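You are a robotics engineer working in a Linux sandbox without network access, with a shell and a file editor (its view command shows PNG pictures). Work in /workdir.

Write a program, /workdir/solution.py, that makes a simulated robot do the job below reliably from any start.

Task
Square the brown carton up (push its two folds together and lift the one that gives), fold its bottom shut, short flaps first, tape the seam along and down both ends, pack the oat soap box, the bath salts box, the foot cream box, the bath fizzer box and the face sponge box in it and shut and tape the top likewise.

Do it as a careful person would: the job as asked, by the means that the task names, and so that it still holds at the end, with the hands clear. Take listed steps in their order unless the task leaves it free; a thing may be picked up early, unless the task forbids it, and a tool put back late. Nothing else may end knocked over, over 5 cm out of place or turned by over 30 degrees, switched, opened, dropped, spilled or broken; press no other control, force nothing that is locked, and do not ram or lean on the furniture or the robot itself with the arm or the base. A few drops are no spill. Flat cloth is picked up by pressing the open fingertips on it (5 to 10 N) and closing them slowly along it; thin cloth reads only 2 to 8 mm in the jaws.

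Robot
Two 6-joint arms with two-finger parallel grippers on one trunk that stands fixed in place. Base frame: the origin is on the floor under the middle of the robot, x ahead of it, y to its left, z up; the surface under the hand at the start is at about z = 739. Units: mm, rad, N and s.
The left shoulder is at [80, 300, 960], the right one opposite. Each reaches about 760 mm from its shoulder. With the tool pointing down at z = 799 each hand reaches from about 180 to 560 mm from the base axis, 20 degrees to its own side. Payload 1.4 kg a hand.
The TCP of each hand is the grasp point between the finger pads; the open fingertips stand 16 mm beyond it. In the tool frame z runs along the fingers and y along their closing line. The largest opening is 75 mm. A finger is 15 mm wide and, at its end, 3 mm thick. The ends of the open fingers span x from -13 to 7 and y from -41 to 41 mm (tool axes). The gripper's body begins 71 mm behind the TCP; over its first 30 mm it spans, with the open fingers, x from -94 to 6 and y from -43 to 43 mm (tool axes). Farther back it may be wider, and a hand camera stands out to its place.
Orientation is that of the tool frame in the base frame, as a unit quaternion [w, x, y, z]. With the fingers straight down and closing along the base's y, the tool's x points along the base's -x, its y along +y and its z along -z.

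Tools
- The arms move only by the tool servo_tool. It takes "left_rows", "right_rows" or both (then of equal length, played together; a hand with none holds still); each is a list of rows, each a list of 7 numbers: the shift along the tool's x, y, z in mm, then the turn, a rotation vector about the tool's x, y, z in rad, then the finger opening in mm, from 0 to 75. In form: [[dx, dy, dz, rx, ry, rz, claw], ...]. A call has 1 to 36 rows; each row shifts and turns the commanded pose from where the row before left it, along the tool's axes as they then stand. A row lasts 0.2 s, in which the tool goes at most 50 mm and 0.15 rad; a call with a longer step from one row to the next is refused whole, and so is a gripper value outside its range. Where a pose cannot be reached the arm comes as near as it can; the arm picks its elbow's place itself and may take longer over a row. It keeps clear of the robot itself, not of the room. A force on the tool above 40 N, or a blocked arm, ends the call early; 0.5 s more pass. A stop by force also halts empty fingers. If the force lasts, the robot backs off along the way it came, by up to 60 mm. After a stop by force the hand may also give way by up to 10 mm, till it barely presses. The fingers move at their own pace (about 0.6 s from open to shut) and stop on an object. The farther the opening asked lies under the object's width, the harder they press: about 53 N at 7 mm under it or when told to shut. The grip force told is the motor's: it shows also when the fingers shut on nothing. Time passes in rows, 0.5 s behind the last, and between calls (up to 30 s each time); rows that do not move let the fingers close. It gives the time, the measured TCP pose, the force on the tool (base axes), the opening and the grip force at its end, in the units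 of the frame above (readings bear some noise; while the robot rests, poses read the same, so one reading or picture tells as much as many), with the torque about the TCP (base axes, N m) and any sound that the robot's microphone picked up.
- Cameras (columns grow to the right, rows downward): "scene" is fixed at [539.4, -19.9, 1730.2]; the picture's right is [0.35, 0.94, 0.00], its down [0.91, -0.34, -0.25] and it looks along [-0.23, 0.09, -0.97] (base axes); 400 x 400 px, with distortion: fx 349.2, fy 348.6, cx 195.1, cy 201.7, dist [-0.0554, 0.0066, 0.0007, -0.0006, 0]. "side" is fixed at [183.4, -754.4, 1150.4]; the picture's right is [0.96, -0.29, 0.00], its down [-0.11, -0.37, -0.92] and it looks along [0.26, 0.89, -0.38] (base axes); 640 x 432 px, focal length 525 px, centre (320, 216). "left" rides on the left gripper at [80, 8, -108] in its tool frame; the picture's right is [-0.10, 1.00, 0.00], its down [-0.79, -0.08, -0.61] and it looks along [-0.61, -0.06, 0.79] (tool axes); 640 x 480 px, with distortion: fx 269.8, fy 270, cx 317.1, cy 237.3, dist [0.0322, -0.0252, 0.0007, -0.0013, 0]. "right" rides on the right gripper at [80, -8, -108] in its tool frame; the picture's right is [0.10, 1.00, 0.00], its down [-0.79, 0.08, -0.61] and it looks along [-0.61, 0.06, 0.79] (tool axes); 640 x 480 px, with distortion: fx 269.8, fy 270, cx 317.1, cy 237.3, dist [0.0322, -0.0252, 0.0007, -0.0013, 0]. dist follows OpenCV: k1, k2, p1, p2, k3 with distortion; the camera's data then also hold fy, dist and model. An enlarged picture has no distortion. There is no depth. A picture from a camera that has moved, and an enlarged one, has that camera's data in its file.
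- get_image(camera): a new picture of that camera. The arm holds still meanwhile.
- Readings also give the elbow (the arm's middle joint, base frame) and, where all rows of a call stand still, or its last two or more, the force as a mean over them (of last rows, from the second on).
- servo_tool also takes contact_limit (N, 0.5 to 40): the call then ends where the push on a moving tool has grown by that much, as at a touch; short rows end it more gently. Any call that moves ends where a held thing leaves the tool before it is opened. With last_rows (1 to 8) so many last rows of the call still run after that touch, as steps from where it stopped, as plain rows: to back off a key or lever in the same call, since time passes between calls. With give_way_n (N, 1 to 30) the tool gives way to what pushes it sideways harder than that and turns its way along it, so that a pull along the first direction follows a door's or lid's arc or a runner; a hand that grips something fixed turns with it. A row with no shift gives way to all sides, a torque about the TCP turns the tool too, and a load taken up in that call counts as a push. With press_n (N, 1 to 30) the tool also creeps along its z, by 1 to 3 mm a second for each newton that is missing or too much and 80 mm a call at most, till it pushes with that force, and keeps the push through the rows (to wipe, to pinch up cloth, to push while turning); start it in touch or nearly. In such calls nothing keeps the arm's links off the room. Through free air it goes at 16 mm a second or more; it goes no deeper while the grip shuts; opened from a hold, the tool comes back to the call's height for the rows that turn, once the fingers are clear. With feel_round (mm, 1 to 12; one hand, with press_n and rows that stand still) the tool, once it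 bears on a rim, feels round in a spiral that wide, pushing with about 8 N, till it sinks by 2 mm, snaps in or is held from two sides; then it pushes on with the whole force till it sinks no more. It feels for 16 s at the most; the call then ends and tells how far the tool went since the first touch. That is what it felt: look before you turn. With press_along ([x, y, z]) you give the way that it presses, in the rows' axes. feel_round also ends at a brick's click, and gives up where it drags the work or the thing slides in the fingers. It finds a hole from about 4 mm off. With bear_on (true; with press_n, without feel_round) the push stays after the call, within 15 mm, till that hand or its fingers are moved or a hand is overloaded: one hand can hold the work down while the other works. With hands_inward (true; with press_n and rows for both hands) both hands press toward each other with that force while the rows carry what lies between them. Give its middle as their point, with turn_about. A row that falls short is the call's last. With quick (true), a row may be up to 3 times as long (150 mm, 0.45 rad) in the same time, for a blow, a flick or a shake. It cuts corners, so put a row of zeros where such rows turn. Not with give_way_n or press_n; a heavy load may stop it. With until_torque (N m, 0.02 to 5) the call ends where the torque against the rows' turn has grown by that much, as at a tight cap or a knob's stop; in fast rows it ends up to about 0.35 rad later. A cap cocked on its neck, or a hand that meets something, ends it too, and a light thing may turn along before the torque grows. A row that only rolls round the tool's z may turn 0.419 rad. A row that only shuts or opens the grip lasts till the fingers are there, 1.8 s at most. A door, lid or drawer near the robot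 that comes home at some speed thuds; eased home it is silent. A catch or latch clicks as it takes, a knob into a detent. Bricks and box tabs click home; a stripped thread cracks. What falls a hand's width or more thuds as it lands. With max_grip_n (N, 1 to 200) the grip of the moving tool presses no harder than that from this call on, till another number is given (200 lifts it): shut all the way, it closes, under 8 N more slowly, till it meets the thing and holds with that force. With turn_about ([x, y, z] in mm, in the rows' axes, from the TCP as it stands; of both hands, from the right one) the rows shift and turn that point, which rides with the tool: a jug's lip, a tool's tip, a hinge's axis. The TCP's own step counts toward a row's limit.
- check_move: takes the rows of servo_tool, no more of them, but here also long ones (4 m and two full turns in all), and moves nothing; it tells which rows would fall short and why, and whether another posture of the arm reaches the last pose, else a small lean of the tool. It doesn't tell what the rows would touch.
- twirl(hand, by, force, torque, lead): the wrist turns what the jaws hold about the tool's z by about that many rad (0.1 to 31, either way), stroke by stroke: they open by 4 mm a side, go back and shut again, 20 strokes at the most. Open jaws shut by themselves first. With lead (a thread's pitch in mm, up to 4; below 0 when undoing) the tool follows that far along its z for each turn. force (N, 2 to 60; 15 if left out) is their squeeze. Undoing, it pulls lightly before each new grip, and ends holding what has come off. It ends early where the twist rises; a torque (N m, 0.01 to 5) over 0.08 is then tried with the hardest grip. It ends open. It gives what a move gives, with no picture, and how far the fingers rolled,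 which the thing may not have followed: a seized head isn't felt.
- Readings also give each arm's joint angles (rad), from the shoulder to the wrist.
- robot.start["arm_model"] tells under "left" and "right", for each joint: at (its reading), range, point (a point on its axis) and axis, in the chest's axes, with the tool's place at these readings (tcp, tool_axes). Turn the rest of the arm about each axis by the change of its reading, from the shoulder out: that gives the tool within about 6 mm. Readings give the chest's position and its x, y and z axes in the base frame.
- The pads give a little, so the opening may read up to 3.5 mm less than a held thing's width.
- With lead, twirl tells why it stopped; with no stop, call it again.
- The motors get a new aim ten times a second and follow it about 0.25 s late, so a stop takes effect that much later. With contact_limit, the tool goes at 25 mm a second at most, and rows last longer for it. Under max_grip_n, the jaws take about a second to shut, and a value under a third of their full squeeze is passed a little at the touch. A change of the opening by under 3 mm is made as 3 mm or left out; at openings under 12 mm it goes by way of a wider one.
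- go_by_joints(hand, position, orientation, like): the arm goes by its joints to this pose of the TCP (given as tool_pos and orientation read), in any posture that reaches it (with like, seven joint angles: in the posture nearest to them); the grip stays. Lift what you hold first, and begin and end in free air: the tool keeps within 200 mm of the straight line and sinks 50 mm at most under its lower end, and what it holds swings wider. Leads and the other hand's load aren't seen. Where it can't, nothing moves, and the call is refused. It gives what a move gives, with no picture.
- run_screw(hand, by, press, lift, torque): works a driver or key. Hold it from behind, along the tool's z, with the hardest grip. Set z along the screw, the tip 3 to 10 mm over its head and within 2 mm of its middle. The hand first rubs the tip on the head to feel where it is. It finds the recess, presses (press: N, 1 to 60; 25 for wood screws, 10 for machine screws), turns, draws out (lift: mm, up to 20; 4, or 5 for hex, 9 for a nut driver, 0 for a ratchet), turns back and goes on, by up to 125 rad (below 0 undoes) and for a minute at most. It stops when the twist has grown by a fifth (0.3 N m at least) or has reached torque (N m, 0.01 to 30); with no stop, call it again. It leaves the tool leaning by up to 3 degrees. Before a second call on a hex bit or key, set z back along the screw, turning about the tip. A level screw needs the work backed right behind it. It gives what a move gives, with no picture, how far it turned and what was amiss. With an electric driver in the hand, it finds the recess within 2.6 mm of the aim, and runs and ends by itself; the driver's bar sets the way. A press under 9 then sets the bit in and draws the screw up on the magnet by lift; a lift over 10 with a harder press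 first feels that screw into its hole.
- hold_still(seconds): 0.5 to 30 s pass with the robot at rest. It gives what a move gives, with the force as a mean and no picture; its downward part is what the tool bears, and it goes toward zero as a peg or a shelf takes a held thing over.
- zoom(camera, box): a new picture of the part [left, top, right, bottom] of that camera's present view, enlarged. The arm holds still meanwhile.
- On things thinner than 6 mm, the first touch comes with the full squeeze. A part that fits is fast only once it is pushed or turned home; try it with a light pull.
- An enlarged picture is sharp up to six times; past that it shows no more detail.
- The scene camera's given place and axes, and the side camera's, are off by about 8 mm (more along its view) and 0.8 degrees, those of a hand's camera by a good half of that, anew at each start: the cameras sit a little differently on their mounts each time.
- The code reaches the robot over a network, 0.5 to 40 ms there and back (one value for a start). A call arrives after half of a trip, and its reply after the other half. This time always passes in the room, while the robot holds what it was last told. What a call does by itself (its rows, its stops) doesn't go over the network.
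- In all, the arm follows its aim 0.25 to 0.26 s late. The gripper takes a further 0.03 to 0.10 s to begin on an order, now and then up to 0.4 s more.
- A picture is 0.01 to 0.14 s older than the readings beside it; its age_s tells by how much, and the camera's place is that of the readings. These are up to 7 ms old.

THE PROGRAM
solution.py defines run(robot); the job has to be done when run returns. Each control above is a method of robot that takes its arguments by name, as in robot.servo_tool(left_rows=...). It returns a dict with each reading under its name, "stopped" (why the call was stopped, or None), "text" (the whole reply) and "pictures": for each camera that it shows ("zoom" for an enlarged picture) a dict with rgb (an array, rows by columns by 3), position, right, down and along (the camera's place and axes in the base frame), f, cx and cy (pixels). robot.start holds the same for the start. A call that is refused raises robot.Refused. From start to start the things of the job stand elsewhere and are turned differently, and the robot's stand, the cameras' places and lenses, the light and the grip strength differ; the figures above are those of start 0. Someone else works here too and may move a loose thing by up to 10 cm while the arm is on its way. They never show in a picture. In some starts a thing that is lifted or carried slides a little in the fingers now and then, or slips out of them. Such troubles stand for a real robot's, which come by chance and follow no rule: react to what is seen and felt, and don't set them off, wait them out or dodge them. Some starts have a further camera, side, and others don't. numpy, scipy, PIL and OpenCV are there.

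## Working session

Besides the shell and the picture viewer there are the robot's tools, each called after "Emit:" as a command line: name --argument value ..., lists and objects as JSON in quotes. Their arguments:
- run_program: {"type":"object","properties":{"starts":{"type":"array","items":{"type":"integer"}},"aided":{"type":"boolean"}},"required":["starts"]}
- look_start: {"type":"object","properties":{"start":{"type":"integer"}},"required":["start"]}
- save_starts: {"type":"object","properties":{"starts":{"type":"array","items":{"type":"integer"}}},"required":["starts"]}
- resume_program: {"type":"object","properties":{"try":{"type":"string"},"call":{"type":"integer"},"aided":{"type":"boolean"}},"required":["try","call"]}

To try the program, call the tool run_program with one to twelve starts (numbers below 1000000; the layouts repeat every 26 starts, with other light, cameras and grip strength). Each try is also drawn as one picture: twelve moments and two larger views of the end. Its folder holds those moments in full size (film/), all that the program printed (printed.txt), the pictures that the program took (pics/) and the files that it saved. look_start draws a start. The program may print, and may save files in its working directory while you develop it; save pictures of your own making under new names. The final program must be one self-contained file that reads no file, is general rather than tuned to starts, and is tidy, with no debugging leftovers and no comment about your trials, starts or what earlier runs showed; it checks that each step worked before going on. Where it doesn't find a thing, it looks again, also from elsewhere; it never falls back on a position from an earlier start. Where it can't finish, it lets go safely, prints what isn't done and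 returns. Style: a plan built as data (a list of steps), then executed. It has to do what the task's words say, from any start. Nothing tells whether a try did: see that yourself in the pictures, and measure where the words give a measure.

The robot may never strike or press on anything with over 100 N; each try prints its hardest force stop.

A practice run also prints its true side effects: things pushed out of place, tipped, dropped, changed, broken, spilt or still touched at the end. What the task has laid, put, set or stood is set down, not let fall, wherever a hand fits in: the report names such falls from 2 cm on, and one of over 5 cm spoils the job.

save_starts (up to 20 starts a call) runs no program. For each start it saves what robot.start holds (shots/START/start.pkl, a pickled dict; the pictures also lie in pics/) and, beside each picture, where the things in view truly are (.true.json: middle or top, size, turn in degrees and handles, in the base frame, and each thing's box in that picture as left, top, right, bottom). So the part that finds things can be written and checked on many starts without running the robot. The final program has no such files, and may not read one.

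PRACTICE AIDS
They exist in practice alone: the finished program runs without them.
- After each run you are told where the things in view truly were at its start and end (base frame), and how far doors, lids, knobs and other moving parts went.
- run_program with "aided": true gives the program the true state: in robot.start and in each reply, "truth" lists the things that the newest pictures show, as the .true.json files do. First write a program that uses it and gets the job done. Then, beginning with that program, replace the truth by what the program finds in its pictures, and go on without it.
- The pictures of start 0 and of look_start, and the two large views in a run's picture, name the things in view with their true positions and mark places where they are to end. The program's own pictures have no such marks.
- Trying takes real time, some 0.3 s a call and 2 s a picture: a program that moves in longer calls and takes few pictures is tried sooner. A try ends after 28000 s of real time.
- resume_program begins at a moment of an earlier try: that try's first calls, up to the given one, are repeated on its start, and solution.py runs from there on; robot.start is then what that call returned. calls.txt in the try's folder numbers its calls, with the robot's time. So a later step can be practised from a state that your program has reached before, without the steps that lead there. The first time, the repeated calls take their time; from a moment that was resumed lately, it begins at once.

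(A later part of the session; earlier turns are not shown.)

```bash
cd /workdir && ls && wc -l src/*.py dev/*.py
```

```text
__pycache__
dev
last.sh
old
pics
runs
shots
solution.py
src
start0
tools.py
v
  202 src/a_geometry.py
  251 src/b_motion.py
  218 src/c_vision.py
  118 dev/acts.py
    9 dev/cal1.py
   35 dev/cal2.py
   29 dev/cal3.py
    9 dev/cal4.py
   19 dev/cal5.py
   40 dev/cal6.py
   50 dev/cal7.py
   10 dev/cal8.py
   15 dev/cal9.py
   16 dev/cam.py
   45 dev/dbg.py
   36 dev/design.py
   43 dev/dry.py
   32 dev/dry2.py
   13 dev/gun.py
   59 dev/kin.py
  165 dev/lib.py
    5 dev/pic.py
   13 dev/tab1.py
 1432 total
```

```bash
cd /workdir && cat src/a_geometry.py src/b_motion.py
```

```text
import functools
import itertools
import math
from collections import namedtuple

import cv2
import numpy as np
from scipy import ndimage, optimize
from scipy.spatial.transform import Rotation

# ---------------------------------------------------------------- geometry

EX, EY, UP = np.eye(3)
ZERO = np.zeros(3)
SIDE = {"left": 1, "right": -1}
OTHER = {"left": "right", "right": "left"}


class Failed(Exception):
    """A step did not reach its goal."""


def vec(*parts):
    return np.array(parts, float)


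def norm(v):
    return np.sqrt(np.square(v).sum(-1))


def unit(v):
    v = np.asarray(v, float)
    return v / norm(v)[..., None]


def cos(degrees):
    return np.cos(np.radians(degrees))


def sin(degrees):
    return np.sin(np.radians(degrees))


def heading(v):
    return np.degrees(np.arctan2(v[1], v[0]))


def wrap(degrees, period=360):
    return (degrees + period / 2) % period - period / 2


def turn(axis, degrees):
    return cv2.Rodrigues(unit(axis) * math.radians(degrees))[0]


def turn_vector(R):
    return Rotation.from_matrix(R).as_rotvec()


def axes(z, x):
    """The frame with this z whose x lies nearest to the given one."""
    z = unit(z)
    x = unit(x - z * np.dot(x, z))
    y = z[1] * x[2] - z[2] * x[1], z[2] * x[0] - z[0] * x[2], z[0] * x[1] - z[1] * x[0]
    return np.array([x, y, z]).T


class Pose:
    def __init__(self, p=ZERO, R=np.eye(3)):
        self.p, self.R = np.array(p, float), R

    def __matmul__(self, other):
        if isinstance(other, Pose):
            return Pose(self.p + self.R @ other.p, self.R @ other.R)
        return self.p + np.asarray(other, float) @ self.R.T

    def __add__(self, shift):
        return Pose(self.p + shift, self.R)

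    def inverse(self):
        return Pose(-self.R.T @ self.p, self.R.T)

    def toward(self, other, share):
        step = Rotation.from_rotvec(turn_vector(self.R.T @ other.R) * share)
        return Pose(self.p + (other.p - self.p) * share, self.R @ step.as_matrix())

    def back(self, distance):
        return self + -distance * self.R[:, 2]


Block = namedtuple("Block", "pose half")


def block_gap(balls, block):
    """Least distance from balls (..., n, 4) to a block."""
    d = np.abs((balls[..., :3] - block.pose.p) @ block.pose.R) - block.half
    return (norm(np.maximum(d, 0)) + np.minimum(d.max(-1), 0) - balls[..., 3]).min(-1)


def ball_gap(a, b):
    p, q = a[..., :3], b[..., :3]
    square = (p * p).sum(-1)[..., None] + (q * q).sum(-1)[..., None, :]
    square = square - 2 * p @ np.swapaxes(q, -1, -2)
    return (np.sqrt(np.abs(square)) - a[..., None, 3] - b[..., None, :, 3]).min((-1, -2))


# ---------------------------------------------------------------- arm model

SHOULDER = vec(60, 300, 960)
UPPER_ARM, FOREARM, WRIST_LINK, ELBOW_BEND = 264, 252.2, 74, 0.24
WRIST_TO_TCP = vec(44, 0, 166.3)
TIP = vec(0, 0, 16)
FINGERTIP_BALLS = 6
JOINT_LOW = vec(-2.58, -1.535, 0.035, -1.535, 0.035, -2.059)
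JOINT_HIGH = vec(3.02, 2.059, 3.054, 1.535, 3.106, 2.059)
JOINT_STIFFNESS = vec(80, 80, 80, 10, 10, 10) * 1000
ROBOT_BLOCKS = [Block(Pose((60, 0, 862)), vec(120, 415, 31)),
                Block(Pose((0, 0, 1300)), vec(45, 45, 420))]


def forward(hand, q):
    """Tool places, tool axes and link points for joint angles (..., 6)."""
    q = np.asarray(q, float)[..., None]
    s = -SIDE[hand]
    ahead = np.cos(q[..., 0, :]) * EX + s * np.sin(q[..., 0, :]) * EY
    across = np.cos(q[..., 0, :]) * EY - s * np.sin(q[..., 0, :]) * EX

    def along(angle):
        return ahead * np.cos(angle) + UP * np.sin(angle)

    a1 = np.pi / 2 - q[..., 1, :]
    a2 = a1 - q[..., 2, :] + ELBOW_BEND
    a3 = a2 - q[..., 3, :] - ELBOW_BEND
    shoulder = SHOULDER * (1, -s, 1) + 20 * ahead
    elbow = shoulder + UPPER_ARM * along(a1)
    pitch = elbow + FOREARM * along(a2)
    link, out = along(a3), along(a3 + np.pi / 2)
    wrist = pitch + WRIST_LINK * link
    yaw, roll = q[..., 4, :] - np.pi / 2, q[..., 5, :]
    z = link * np.cos(yaw) - s * across * np.sin(yaw)
    side = across * np.cos(yaw) + s * link * np.sin(yaw)
    x = -out * np.cos(roll) + s * side * np.sin(roll)
    y = side * np.cos(roll) + s * out * np.sin(roll)
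    R = np.stack([x, y, z], -1)
    return wrist + R @ WRIST_TO_TCP, R, (shoulder, elbow, pitch, wrist, along(a2 + np.pi / 2), out)


def tool_pose(hand, q):
    return Pose(*forward(hand, q)[:2])


def joints(hand, pose):
    """Joint angles for a tool pose, and a margin to the stretched and the folded arm."""
    s = -SIDE[hand]
    vx, vy, vz = (pose.p - pose.R @ WRIST_TO_TCP - SHOULDER * (1, -s, 1)).tolist()
    swing, radius = math.atan2(vy, vx), math.hypot(vx, vy)
    ahead, across, up = (turn(UP, -math.degrees(swing)) @ pose.R).tolist()
    a3 = math.atan2(up[2], ahead[2])
    a3 -= 2 * math.pi * (a3 > 2)
    out = [u * math.cos(a3) - a * math.sin(a3) for a, u in zip(ahead, up)]
    far, high = radius - 20 - WRIST_LINK * math.cos(a3), vz - WRIST_LINK * math.sin(a3)
    span = math.hypot(far, high)
    bend = math.acos(min(1, (span ** 2 - UPPER_ARM ** 2 - FOREARM ** 2) / (2 * UPPER_ARM * FOREARM))
                     if span > 20 else -1)
    a1 = math.atan2(high, far) + math.atan2(FOREARM * math.sin(bend),
                                            UPPER_ARM + FOREARM * math.cos(bend))
    q = vec(s * swing, math.pi / 2 - a1, bend + ELBOW_BEND, a1 - bend - a3 - ELBOW_BEND,
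            math.atan2(math.hypot(ahead[2], up[2]), s * across[2]), math.atan2(s * out[1], -out[0]))
    return q, min(512 - span, radius - 90) / 150


def joint_torque(hand, q, point, force):
    """Joint torques (N mm) that put out a force at a point given in the tool frame."""
    p, R, _ = forward(hand, q + 1e-5 * np.eye(7, 6, -1))
    places = p + R @ point
    return (places[1:] - places[0]) @ force / 1e-5


@functools.lru_cache(maxsize=64)
def hand_balls(hand, grip):
    """Balls (x, y, z, radius) that fill the gripper, from its tips on, and its camera."""
    finger = [(0, 14, 2), (0, 6, 3), (-3, -4, 4), (-2, -15, 5), (-14, -15, 5), (-2, -30, 7),
              (-18, -30, 7), (-30, -32, 6), (-3, -46, 9), (-25, -46, 9), (-48, -48, 8),
              (-5, -62, 11), (-30, -62, 11), (-55, -62, 10), (-80, -63, 9)]
    balls = [(x, s * (grip / 2 + r), z, r) for x, z, r in finger for s in (-1, 1)]
    balls += [(-44, 0, z, 31) for z in (-100, -125, -150, -175)] + [(-85, 0, -105, 14)]
    balls += [(x, y, -84, 14) for x in (-82, -57, -32, -6) for y in (-30, 0, 30)]
    balls += [(x, SIDE[hand] * x / 10, 0.12 * x - 122, 7) for x in (0, 15, 30, 45, 60)]
    return np.array(balls + [(86, 8 * SIDE[hand], -116, 16)], float)


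def arm_balls(hand, q, carried):
    """Balls of the whole arm at joint angles (n, 6), with those that the tool carries."""
    p, R, (shoulder, elbow, pitch, wrist, over, out) = forward(hand, q)
    links = [(shoulder + (elbow - shoulder) * t, 40) for t in np.linspace(0.3, 1, 5)]
    links += [(elbow + (pitch - elbow) * t + 55 * (1 - t) * over, 36) for t in np.linspace(0, 1, 8)]
    links += [(wrist + 45 * out, 30), (wrist + 68 * out, 31),
              (pitch + (wrist - pitch) / 3 + 25 * out, 28)]
    centres = np.concatenate([p[:, None] + carried[:, :3] @ np.swapaxes(R, 1, 2),
                              np.stack([c for c, _ in links], 1)], 1)
    radii = np.concatenate([carried[:, 3], [r for _, r in links]])
    return np.dstack([centres, np.broadcast_to(radii, centres.shape[:2])])
from a_geometry import *

# ---------------------------------------------------------------- motion

Aim = namedtuple("Aim", "pose grip force near", defaults=(None, ZERO, ()))
Aim.__doc__ = """A tool pose, the finger opening, the force to put on the work there,
and the blocks that nothing but the fingertips may touch."""
Load = namedtuple("Load", "balls weight centre contact")
NO_LOAD = Load(np.zeros((0, 4)), 0, ZERO, TIP)
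DOWN = axes(-UP, -EX)
TURNS = [turn(UP, way) @ turn(EY, -lean) @ turn(UP, roll - way) @ DOWN
         for lean in range(0, 76, 15)
         for way in np.linspace(0, 360, max(1, round(22 * sin(lean))), endpoint=False)
         for roll in range(0, 360, 30)]
PARKED = vec(0.1, -0.7, 2.1, 1.15, 1.57, 0)


def tip_at(point, R):
    return Pose(point - R @ TIP, R)


class Arm:
    """One arm. Its poses are true ones; its joint angles and its command are the motors'."""

    def __init__(self, hand):
        self.hand = hand
        self.base, self.offsets = Pose(), np.zeros(6)
        self.aim = self.command = None
        self.load = NO_LOAD

    def pose_at(self, q):
        return self.base @ tool_pose(self.hand, q + self.offsets)

    def solve(self, pose):
        """Joint angles for a pose, and how far (rad) they are from any limit."""
        q, margin = joints(self.hand, self.base.inverse() @ pose)
        q -= self.offsets
        return q, min(margin, *(q - JOINT_LOW).tolist(), *(JOINT_HIGH - q).tolist())

    def joints(self):
        return self.solve(self.aim.pose)[0]

    def yielding(self, aim):
        """The joint angles under whose command the soft joints come to rest at the aim."""
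        q = self.solve(aim.pose)[0]
        torque = joint_torque(self.hand, q + self.offsets, self.load.contact, aim.force)
        torque += joint_torque(self.hand, q + self.offsets, self.load.centre, UP * self.load.weight)
        return np.clip(q + torque / JOINT_STIFFNESS, JOINT_LOW, JOINT_HIGH)

    def balls(self, q, grip=None):
        grip = self.aim.grip if grip is None else grip
        carried = np.vstack([hand_balls(self.hand, grip), self.load.balls])
        balls = arm_balls(self.hand, np.atleast_2d(q) + self.offsets, carried)
        balls[..., :3] = self.base @ balls[..., :3]
        return balls


class Rig:
    """The robot, its last readings and the blocks that its arms keep clear of."""

    def __init__(self, robot):
        self.robot = robot
        self.reading = robot.start
        self.arms = {h: Arm(h) for h in SIDE}
        self.blocks = {}
        self.random = np.random.default_rng(0)
        self.take_stock()

    def take_stock(self):
        """Take the measured poses for the commanded ones."""
        for h, arm in self.arms.items():
            arm.command = self.read_pose(h)
            arm.aim = Aim(self.pose(h), 0 if arm.load.weight else min(75, max(0, self.width(h))))

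    def read_pose(self, hand):
        w, x, y, z = self.reading[hand + "_orientation"]
        return Pose(self.reading[hand + "_tool_pos"], Rotation.from_quat([x, y, z, w]).as_matrix())

    def angles(self, hand):
        return joints(hand, self.read_pose(hand))[0]

    def pose(self, hand):
        return self.arms[hand].pose_at(self.angles(hand))

    def width(self, hand):
        return self.reading[hand + "_width"]

    def force(self, hand):
        return vec(*self.reading.get(hand + "_mean force", self.reading[hand + "_force"]))

    def wait(self, seconds):
        self.reading = self.robot.hold_still(seconds=seconds)

    def move(self, paths, speed=25, rest=0):
        """Lead the hands through lists of aims, together, at so many mm a row."""
        paths = {h: [p] if isinstance(p, Aim) else p for h, p in paths.items()}
        tracks = {h: [self.arms[h].aim] for h in paths}
        for i in range(max(map(len, paths.values()))):
            legs, count = {}, 1
            for h, path in paths.items():
                a, b = tracks[h][-1], path[min(i, len(path) - 1)]
                legs[h] = a, b
                contact = self.arms[h].load.contact
                count = max(count, norm(b.pose.p - a.pose.p) / speed, norm(b.force - a.force) / 4,
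                            norm(b.pose @ contact - a.pose @ contact) / speed,
                            norm(turn_vector(a.pose.R.T @ b.pose.R)) / min(0.13, speed / 150))
            count = int(np.ceil(count - 1e-6))
            for h, (a, b) in legs.items():
                pivot = Pose(self.arms[h].load.contact)
                tracks[h] += [Aim((a.pose @ pivot).toward(b.pose @ pivot, t) @ pivot.inverse(),
                                  a.grip if b.grip is None else b.grip,
                                  a.force + (b.force - a.force) * t)
                              for t in np.arange(1, count + 1) / count]
        steps = [{h: track[k] for h, track in tracks.items()}
                 for k in range(1, len(tracks[next(iter(tracks))]))]
        self.play(steps + steps[-1:] * rest)

    def play(self, steps):
        rows = {h: [] for h in steps[0]}
        for step in steps:
            commands = {h: tool_pose(h, self.arms[h].yielding(aim)) for h, aim in step.items()}
            jumps = [self.arms[h].command.inverse() @ c for h, c in commands.items()]
            count = 1 + int(max(max(norm(j.p) / 49, norm(turn_vector(j.R)) / 0.147) for j in jumps))
            for h, aim in step.items():
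                arm = self.arms[h]
                first = arm.command
                for t in np.arange(1, count + 1) / count:
                    command = first.toward(commands[h], t)
                    row = arm.command.inverse() @ command
                    rows[h].append([float(v) for v in (*row.p, *turn_vector(row.R), aim.grip)])
                    arm.command, arm.aim = command, aim
        for k in range(0, len(next(iter(rows.values()))), 36):
            self.reading = self.robot.servo_tool(**{h + "_rows": r[k:k + 36] for h, r in rows.items()})
            if self.reading["stopped"]:
                self.take_stock()
                raise Failed("a move was stopped: %s" % self.reading["stopped"])

    def shift(self, hand, by, **options):
        aim = self.arms[hand].aim
        self.move({hand: Aim(aim.pose + by, aim.grip)}, **options)

    def grip(self, hand, opening):
        self.move({hand: self.arms[hand].aim._replace(grip=opening)})

    def gaps(self, hand, q, grip=None, ignore=()):
        """Clearance (mm) of the arm at each of the joint angles."""
        balls = self.arms[hand].balls(q, grip)
        blocks = ROBOT_BLOCKS + [b for name, b in self.blocks.items() if name not in ignore]
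        gaps = [block_gap(balls, block) for block in blocks]
        if "other arm" not in ignore:
            other = self.arms[OTHER[hand]]
            gaps.append(ball_gap(balls, other.balls(other.joints())) - 10)
        return np.min(gaps, 0)

    def ease(self, paths, ignore=(), beat=-np.inf):
        """How easily the paths can be followed; below zero they cannot."""
        score, angles = 1, {}
        for h, path in paths.items():
            angles[h] = []
            for aim in path:
                q, margin = self.arms[h].solve(aim.pose)
                score = min(score, margin - 0.05)
                if score <= beat:
                    return score
                angles[h].append(q)
        for h, path in paths.items():
            for aim, q in zip(path, angles[h]):
                if aim.near and score > beat:
                    balls = self.arms[h].balls(q, aim.grip)[:, FINGERTIP_BALLS:]
                    score = min(score, *(block_gap(balls, block)[0] / 25 for block in aim.near))
        if score <= beat:
            return score
        grips = {h: max(a.grip or 0 for a in path) for h, path in paths.items()}
        if len(paths) == 2:
            ignore = (*ignore, "other arm")
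            left, right = (self.arms[h].balls(angles[h], grips[h]) for h in SIDE)
            score = min(score, (ball_gap(left, right).min() - 10) / 60)
        for h in paths:
            score = min(score, self.gaps(h, angles[h], grips[h], ignore).min() / 60)
        return score

    def best(self, make, options, ignore=(), enough=np.inf, least=-np.inf):
        """The easiest of the paths that make(*option) gives: (ease, option, paths)."""
        best = (least, None, None)
        for option in options:
            paths = make(*option)
            score = self.ease(paths, ignore, best[0]) if paths else least
            if score > best[0]:
                best = (score, option, paths)
            if score >= enough:
                break
        return best

    def choose(self, purpose, make, options, ignore=()):
        paths = self.best(make, options, ignore, least=-0.1)[2]
        if not paths:
            raise Failed("the arms have no room for " + purpose)
        return paths

    def route(self, hand, goal, grip, ignore):
        """Joint angles that lead from the arm's aim to the goal through free air."""
        first = self.arms[hand].joints()
        ends = np.array([first, goal])
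        weight = vec(450, 450, 400, 250, 200, 130) + 150 * bool(self.arms[hand].load.weight > 3)
        end_gaps = self.gaps(hand, ends, grip, ignore)

        def free(a, b, room):
            q = np.linspace(a, b, int(norm((b - a) * weight) / 20) + 2)
            away = norm((q[:, None] - ends) * weight)
            needed = np.minimum(room, (end_gaps - 3 + 0.1 * away).min(1))
            return all((self.gaps(hand, q[k::3], grip, ignore) >= needed[k::3]).all()
                       for k in (1, 0, 2)[:len(q)])

        def length(way):
            return norm(np.diff(way, axis=0) * weight).sum()

        low, high = JOINT_LOW + vec(.2, .8, .5, .1, .25, .1), JOINT_HIGH - vec(.2, .2, .1, .1, .25, .1)
        for room, spread in ((35, 0.5), (25, 0.8), (15, 1.2), (8, 1.2)):
            ways = [ends]
            for _ in range(300):
                size = spread * self.random.uniform(0.2, 1)
                common = self.random.normal(0, size, 6)
                shares = [(0.5,), (0.1, 0.9), (0, 1), (0.1,), (0.9,)][self.random.integers(5)]
                vias = [first + (goal - first) * t + common + self.random.normal(0, size / 3, 6)
                        for t in shares]
                ways.append(np.array([first, *np.clip(vias, low, high), goal]))
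            for way in sorted(ways, key=length):
                if all(free(a, b, room) for a, b in zip(way, way[1:])):
                    return way
        raise Failed("no free way for the %s arm" % hand)

    def travel(self, hand, aim, ignore=(), speed=40):
        """Go to an aim round everything known."""
        grip = self.arms[hand].aim.grip if aim.grip is None else aim.grip
        way = self.route(hand, self.arms[hand].solve(aim.pose)[0], grip, ignore)
        path = []
        for a, b in zip(way, way[1:]):
            line = np.linspace(a, b, 9)
            p, R, _ = forward(hand, line)
            rows = max(norm(np.diff(p + R @ self.arms[hand].load.contact, axis=0)).max() / speed,
                       norm(np.diff(p, axis=0)).max() / speed,
                       norm(turn_vector(np.swapaxes(R[:-1], 1, 2) @ R[1:])).max() / 0.125,
                       np.abs(b - a).max() / 8 / 0.2) * 8.4
            path += [Aim(self.arms[hand].pose_at(q), grip) for q in np.linspace(a, b, int(rows) + 2)[1:]]
            path.append(path[-1])
        self.move({hand: path}, speed)

    def park(self, *hands):
        for h in hands or SIDE:
            if norm(self.arms[h].joints() - PARKED) > 0.02:
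                self.travel(h, Aim(self.arms[h].pose_at(PARKED)))
```

```bash
cd /workdir && cat src/c_vision.py dev/dbg.py solution.py
```

```text
from b_motion import *

# ---------------------------------------------------------------- pictures


class View:
    """A picture, the camera's pose, and the balls of the arms that may hide things in it."""

    def __init__(self, camera, picture, balls):
        self.camera = camera
        self.rgb = np.asarray(picture["rgb"], np.uint8)
        self.given = self.pose = Pose(picture["position"], axes(picture["along"], picture["right"]))
        self.focal = vec(picture["f"], picture.get("fy", picture["f"]))
        self.centre = vec(picture["cx"], picture["cy"])
        self.distortion = vec(*picture.get("dist", np.zeros(5)))
        self.size = vec(*self.rgb.shape[1::-1])
        self.balls, self.free = balls, None

    def masked(self):
        """Work out how far the sight is free in each cell of 8 by 8 pixels."""
        grid = np.mgrid[4:self.size[0]:8, 4:self.size[1]:8].T
        centres, radii = self.pose.inverse() @ self.balls[:, :3], self.balls[:, 3] + 7
        along = self.rays(grid.reshape(-1, 2)) @ centres.T
        hit = (norm(centres) ** 2 - along ** 2 < radii ** 2) & (along > radii)
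        self.free = np.where(hit, along, 1e5).min(1).reshape(grid.shape[:2])
        return self

    def rays(self, pixels):
        """Unit rays in the camera's axes."""
        flat = ((pixels - self.centre) / self.focal)[:, None]
        flat = cv2.undistortPoints(flat, np.eye(3), self.distortion)[:, 0]
        return unit(np.column_stack([flat, np.ones(len(flat))]))

    def pixels(self, points):
        x, y, z = np.moveaxis(self.pose.inverse() @ points, -1, 0)
        x, y = x / np.maximum(z, 1), y / np.maximum(z, 1)
        k1, k2, p1, p2, k3 = self.distortion
        r2 = np.minimum(x * x + y * y, 3)
        gain = 1 + r2 * (k1 + r2 * (k2 + r2 * k3)) + np.clip(2 * p1 * y + 2 * p2 * x, -0.1, 0.1)
        return np.stack([x * gain + p2 * r2, y * gain + p1 * r2], -1) * self.focal + self.centre

    def sees(self, points):
        pixels = self.pixels(points)
        cell = (np.clip(pixels, 0, self.size - 5) // 8).astype(int)
        inside = ((pixels > 2) & (pixels < self.size - 3)).all(-1)
        return inside & (norm(points - self.pose.p) < self.free[cell[..., 1], cell[..., 0]])

    def colours(self, points):
        return sample(self.rgb, self.pixels(points))


def sample(image, pixels):
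    """The image's values at an array of (column, row)."""
    shape = pixels.shape[:-1]
    flat = np.resize(np.clip(pixels, -9, 9999), (int(np.prod(shape)) // 1000 + 1, 1000, 2))
    values = cv2.remap(image, flat.astype(np.float32), None, cv2.INTER_LINEAR,
                       borderMode=cv2.BORDER_REPLICATE)
    return values.reshape(-1, *image.shape[2:])[:int(np.prod(shape))].reshape(shape + image.shape[2:])


def ground(low, high, z, step):
    """A level grid of points."""
    x, y = np.mgrid[low[0]:high[0]:step, low[1]:high[1]:step]
    return np.dstack([x, y, np.full(x.shape, z)])


# ---------------------------------------------------------------- calibration

def features(view, height):
    """Rays and descriptors of the marks in a picture, and in its likeness from straight above."""
    sift = cv2.SIFT_create(2000, contrastThreshold=0.008, edgeThreshold=8)
    grid = ground((150, -650), (850, 650), height, 1.25)
    seen = cv2.erode(view.sees(grid).astype(np.uint8), np.ones((9, 9)))
    clear = np.kron(view.free > 2000, np.ones((8, 8))).astype(np.uint8)
    pixels, descriptors = [np.zeros((0, 2))], [np.zeros((0, 128), np.float32)]
    for image, mask in ((view.rgb, clear), (view.colours(grid), seen)):
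        keys, found = sift.detectAndCompute(cv2.cvtColor(image, cv2.COLOR_RGB2GRAY), mask)
        if keys:
            at = np.array([key.pt for key in keys]) - 0.25
            pixels.append(at if mask is clear else view.pixels(sample(grid, at)))
            descriptors.append(np.sqrt(found / found.sum(1, keepdims=True)))
    return view.rays(np.vstack(pixels)), np.vstack(descriptors)


def matches(views, height):
    """Marks seen in two views: both views' numbers and both rays."""
    found = [features(view, height) for view in views]
    pairs = []
    for i, j in itertools.combinations(range(len(views)), 2):
        (rays_i, marks_i), (rays_j, marks_j) = found[i], found[j]
        base = views[j].pose.p - views[i].pose.p
        if norm(base) < 40:
            continue
        alike = marks_i @ marks_j.T
        a = np.flatnonzero(alike.argmax(0)[alike.argmax(1)] == np.arange(len(alike)))
        b = alike[a].argmax(1)
        second = np.where(rays_j[b] @ rays_j.T < cos(1), alike[a], 0).max(1)
        skew = np.cross(rays_i[a] @ views[i].pose.R.T, rays_j[b] @ views[j].pose.R.T) @ unit(base)
        good = (1 - alike[a, b] < 0.6 * (1 - second)) & (np.abs(skew) < 0.2)
        a, b = rays_i[a[good]], rays_j[b[good]]
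        pairs.append((np.full(len(a), i), np.full(len(a), j), a, b))
    return [np.concatenate(part) for part in zip(*pairs)]


def adjust(errors, spread, scales, x=None):
    """Robust least squares for numbers that are expected to lie within their spread of zero."""
    x = np.zeros(len(spread)) if x is None else x
    steps = np.diag(spread)[spread > 0]
    for scale in scales:
        e = errors(x)
        slopes = np.array([errors(x + 0.001 * step) - e for step in steps]) / 0.001
        weighted = slopes / (1 + (e / scale) ** 2) ** 2 / scale ** 2
        x = x - np.linalg.solve(weighted @ slopes.T + np.eye(len(steps)),
                                weighted @ e + x[spread > 0] / spread[spread > 0]) @ steps
    return x


def nudge(numbers):
    return Pose(numbers[:3], cv2.Rodrigues(numbers[3:])[0])


class Eyes:
    """The cameras. For each it keeps the given mount and how the true one differs from that."""

    HOME = vec(0, 0.3, 1.58, 1.26, 1.57, 0)

    def __init__(self, rig):
        self.rig = rig
        first = {c: self.view(c, rig.robot.start["pictures"][c]) for c in ("scene", *SIDE)}
        self.scene = first["scene"]
        self.mounts = {h: rig.read_pose(h).inverse() @ first[h].given for h in SIDE}
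        self.slips = {c: Pose() for c in first}

    def view(self, camera, picture):
        rig = self.rig
        balls = [arm.balls(rig.angles(h), round(rig.width(h)))[0] for h, arm in rig.arms.items()]
        return View(camera, picture, np.vstack(balls))

    def angles(self, view):
        return joints(view.camera, view.given @ self.mounts[view.camera].inverse())[0]

    def look(self, camera, at=None, span=400):
        """A new view; with a point to look at, an enlarged one about so many mm wide."""
        if at is None:
            picture = self.rig.robot.get_image(camera=camera)["pictures"][camera]
        else:
            half = int(min(span / 2 * self.scene.focal[0] / norm(at - self.scene.pose.p),
                           *self.scene.size / 2))
            u, v = np.clip(self.scene.pixels(at), half, self.scene.size - half).astype(int).tolist()
            box = [u - half, v - half, u + half, v + half]
            picture = self.rig.robot.zoom(camera=camera, box=box)["pictures"]["zoom"]
        view = self.view(camera, picture)
        if camera in SIDE:
            view.pose = self.rig.arms[camera].pose_at(self.angles(view)) @ self.mounts[camera]
        view.pose = view.pose @ self.slips[camera]
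        return view.masked()

    def peer(self, hand, target, distance, slant=30, avoid=None):
        """Bring a hand's camera over a target, from another side than the view to avoid."""
        mount = self.mounts[hand]

        def over(R):
            sight = R @ mount.R @ unit((0, -0.35, 1))
            if sight[2] < -cos(slant) and (avoid is None or sight @ unit(target - avoid.pose.p) < cos(20)):
                return {hand: [Aim(Pose(target - sight * distance - R @ mount.p, R), 75)]}

        self.rig.travel(hand, self.rig.choose("a look", over, zip(TURNS))[hand][0])
        return self.look(hand)

    def calibrate(self, views, height):
        """Correct arms, cameras and views so that the views agree.

        Gives the table's height and the places of the marks that were seen twice.
        """
        i, j, rays_i, rays_j = matches(views, height)
        angles = [self.angles(v) if v.camera in SIDE else None for v in views]
        spread = np.concatenate([[12], [4, 4, 8] + [0.008] * 3, [2.5, 2.5, 5, 0.004, 0.004, 0.004] * 2,
                                 [0.008, 0.012, 0.025, 0.06, 0.03, 0.06] * 2, ([3] * 3 + [0.01] * 3) * 2,
                                 [0.002] * 6 * len(views)])

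        def unpack(x):
            parts = x[1:].reshape(-1, 6)
            self.slips = dict(zip(("scene", *SIDE), map(nudge, parts[:3])))
            for (h, arm), offsets, base in zip(self.rig.arms.items(), parts[3:5], parts[5:7]):
                home, bent = forward(h, [self.HOME, self.HOME + offsets])[0]
                arm.offsets, arm.base = offsets, Pose(home) @ nudge(base) @ Pose(-bent)
            for view, q, play in zip(views, angles, parts[7:]):
                c = view.camera
                pose = view.given if q is None else self.rig.arms[c].pose_at(q + play) @ self.mounts[c]
                view.pose = pose @ self.slips[c]
            return np.array([v.pose.p for v in views]), np.array([v.pose.R for v in views])

        def meet(x):
            """How far (pixels) each pair of rays is from meeting, and from doing so on the table."""
            p, R = unpack(x)
            a, b = np.einsum("nij,nj->ni", R[i], rays_i), np.einsum("nij,nj->ni", R[j], rays_j)
            normal, by_a, by_b = np.cross(a, b), np.cross(p[j] - p[i], a), np.cross(p[j] - p[i], b)
            far_a, far_b = ((by * normal).sum(1) / norm(normal) ** 2 for by in (by_b, by_a))
            points = (p[i] + far_a[:, None] * a + p[j] + far_b[:, None] * b) / 2
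            return (400 * (by_a * b).sum(1) / np.hypot(norm(by_a), norm(by_b)),
                    400 * (points[:, 2] - height - x[0]) * norm(normal) / np.hypot(far_a, far_b), points)

        x = adjust(lambda x: meet(x)[0], spread * (np.arange(len(spread)) < 43), (60, 30, 15, 8, 4, 3))
        x = adjust(lambda x: meet(x)[0], spread, (4, 2, 1.5), x)
        apart, _, points = meet(x)
        good = np.abs(apart) < 1.5
        level = good & (np.abs(points[:, 2] - height) < 35)
        if level.sum() < 100:
            raise Failed("the cameras find too few marks in common")
        x[0] = np.percentile(points[level, 2], 25) - height
        used = np.concatenate([good, level])
        x = adjust(lambda x: np.concatenate(meet(x)[:2])[used], spread, (1.5, 1, 1, 1), x)
        points = meet(x)[2]
        self.x = x  # DEV
        for h, arm in self.rig.arms.items():
            arm.aim = arm.aim._replace(pose=arm.pose_at(joints(h, arm.command)[0]))
        self.scene.pose = self.scene.given @ self.slips["scene"]
        return height + x[0], points[good]
import sys,os,glob,pickle,time,copy; sys.path[:0]=['/workdir/src','/workdir/dev','/workdir']
from c_vision import *
from lib import carton as _carton
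np.set_printoptions(precision=1,suppress=True,linewidth=170)
DRY=bool(os.environ.get('DRY'))
def records(f):
    out=[]
    with open(f,'rb') as h:
        while True:
            try: out.append(pickle.load(h))
            except (EOFError,pickle.UnpicklingError): return out
class Spy:
    """wraps the robot: keeps truth, reports odd texts, saves state for resuming"""
    def __init__(s,robot):
        s._r=robot; s.Refused=robot.Refused; s.T={}; s.keep=None; s.start=robot.start; s.n=0
        if 'left_tool_pos' not in s.start: s.start=robot.hold_still(seconds=.5)
        s._note(s.start); s.last=s.start
    def __reduce__(s): return (int,())
    def _note(s,r):
        if r.get('truth'): s.T={**s.T,**{t['name'].replace('brown carton ',''):t for t in r['truth']}}
    @staticmethod
    def key(r): return (r['clock'],*r['left_tool_pos'],*r['right_tool_pos'])
    def saved(s):
        if DRY: return s._r.saved
        key=s.key(s.start)
        if key[0]<1: return None
        for f in sorted(glob.glob('/workdir/runs/*/state3.pkl'))[::-1]:
            K=[(k,b) for k,b,T in records(f) if -.01<=key[0]-k[0]<35 and np.abs(np.array(k[1:])-key[1:]).max()<1.0]
            if K: return pickle.loads(K[-1][1])
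        print('no saved state')
    def save(s):
        if s.keep and not DRY:
            with open('state3.pkl','ab') as f: pickle.dump((s.key(s.last),pickle.dumps(s.keep()),s.T),f)
    def __getattr__(s,n):
        f=getattr(s._r,n)
        def g(**k):
            if n in('servo_tool','hold_still'): s.save()
            r=f(**k)
            if 'left_tool_pos' in r: s.last=r
            if n=='servo_tool':
                s.T={}
                for l in r['text'].split('\n'):
                    if l and not l.startswith(('left_','right_','clock','chest')) and 'joints allow' not in l and 'stops so far' not in l: print('  >>',l[:250])
            s._note(r); return r
        return g
import sys; sys.path.insert(0,'/workdir/dev')
from dbg import *
SURVEY=[(-0.03,0.13,2.53,-0.35,1.13,1.62),(-0.01,0.46,1.95,0.53,0.68,1.43),(1.0,0.56,0.96,1.33,1.82,1.69),(0.84,0.83,0.83,1.18,1.72,-0.83),(0.89,-0.08,2.62,0,2.41,-1.8),(0.24,0.25,1.26,1.36,1.21,-1.45)]
def run(robot):
    rig=Rig(Spy(robot)); eyes=Eyes(rig); V=[]; T={}
    if DRY: robot.rig=rig
    rig.blocks={'low':Block(Pose((900,0,750)),vec(750,1200,80)),'far':Block(Pose((800,0,850)),vec(240,900,400)),'wall':Block(Pose((400,580,1000)),vec(900,200,900))}
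    def keep(v): V.append(v); T.update(rig.robot.T)
    rig.park('right','left')
    keep(eyes.look('scene'))
    for y in (-330,0,330): keep(eyes.look('scene',vec(520,y,739),500))
    for h in SIDE:
        for q in SURVEY: rig.travel(h,Aim(tool_pose(h,q),75)); keep(eyes.look(h))
        keep(eyes.peer(h,vec(500,330,739) if h=='left' else vec(430,-520,739),390,35)); 
        if DRY: print(rig.arms[h].joints(),V[-1].pose.p)
        rig.park(h); keep(eyes.look(h))
    pickle.dump((V,T,eyes),open('survey.pkl','wb'))
```

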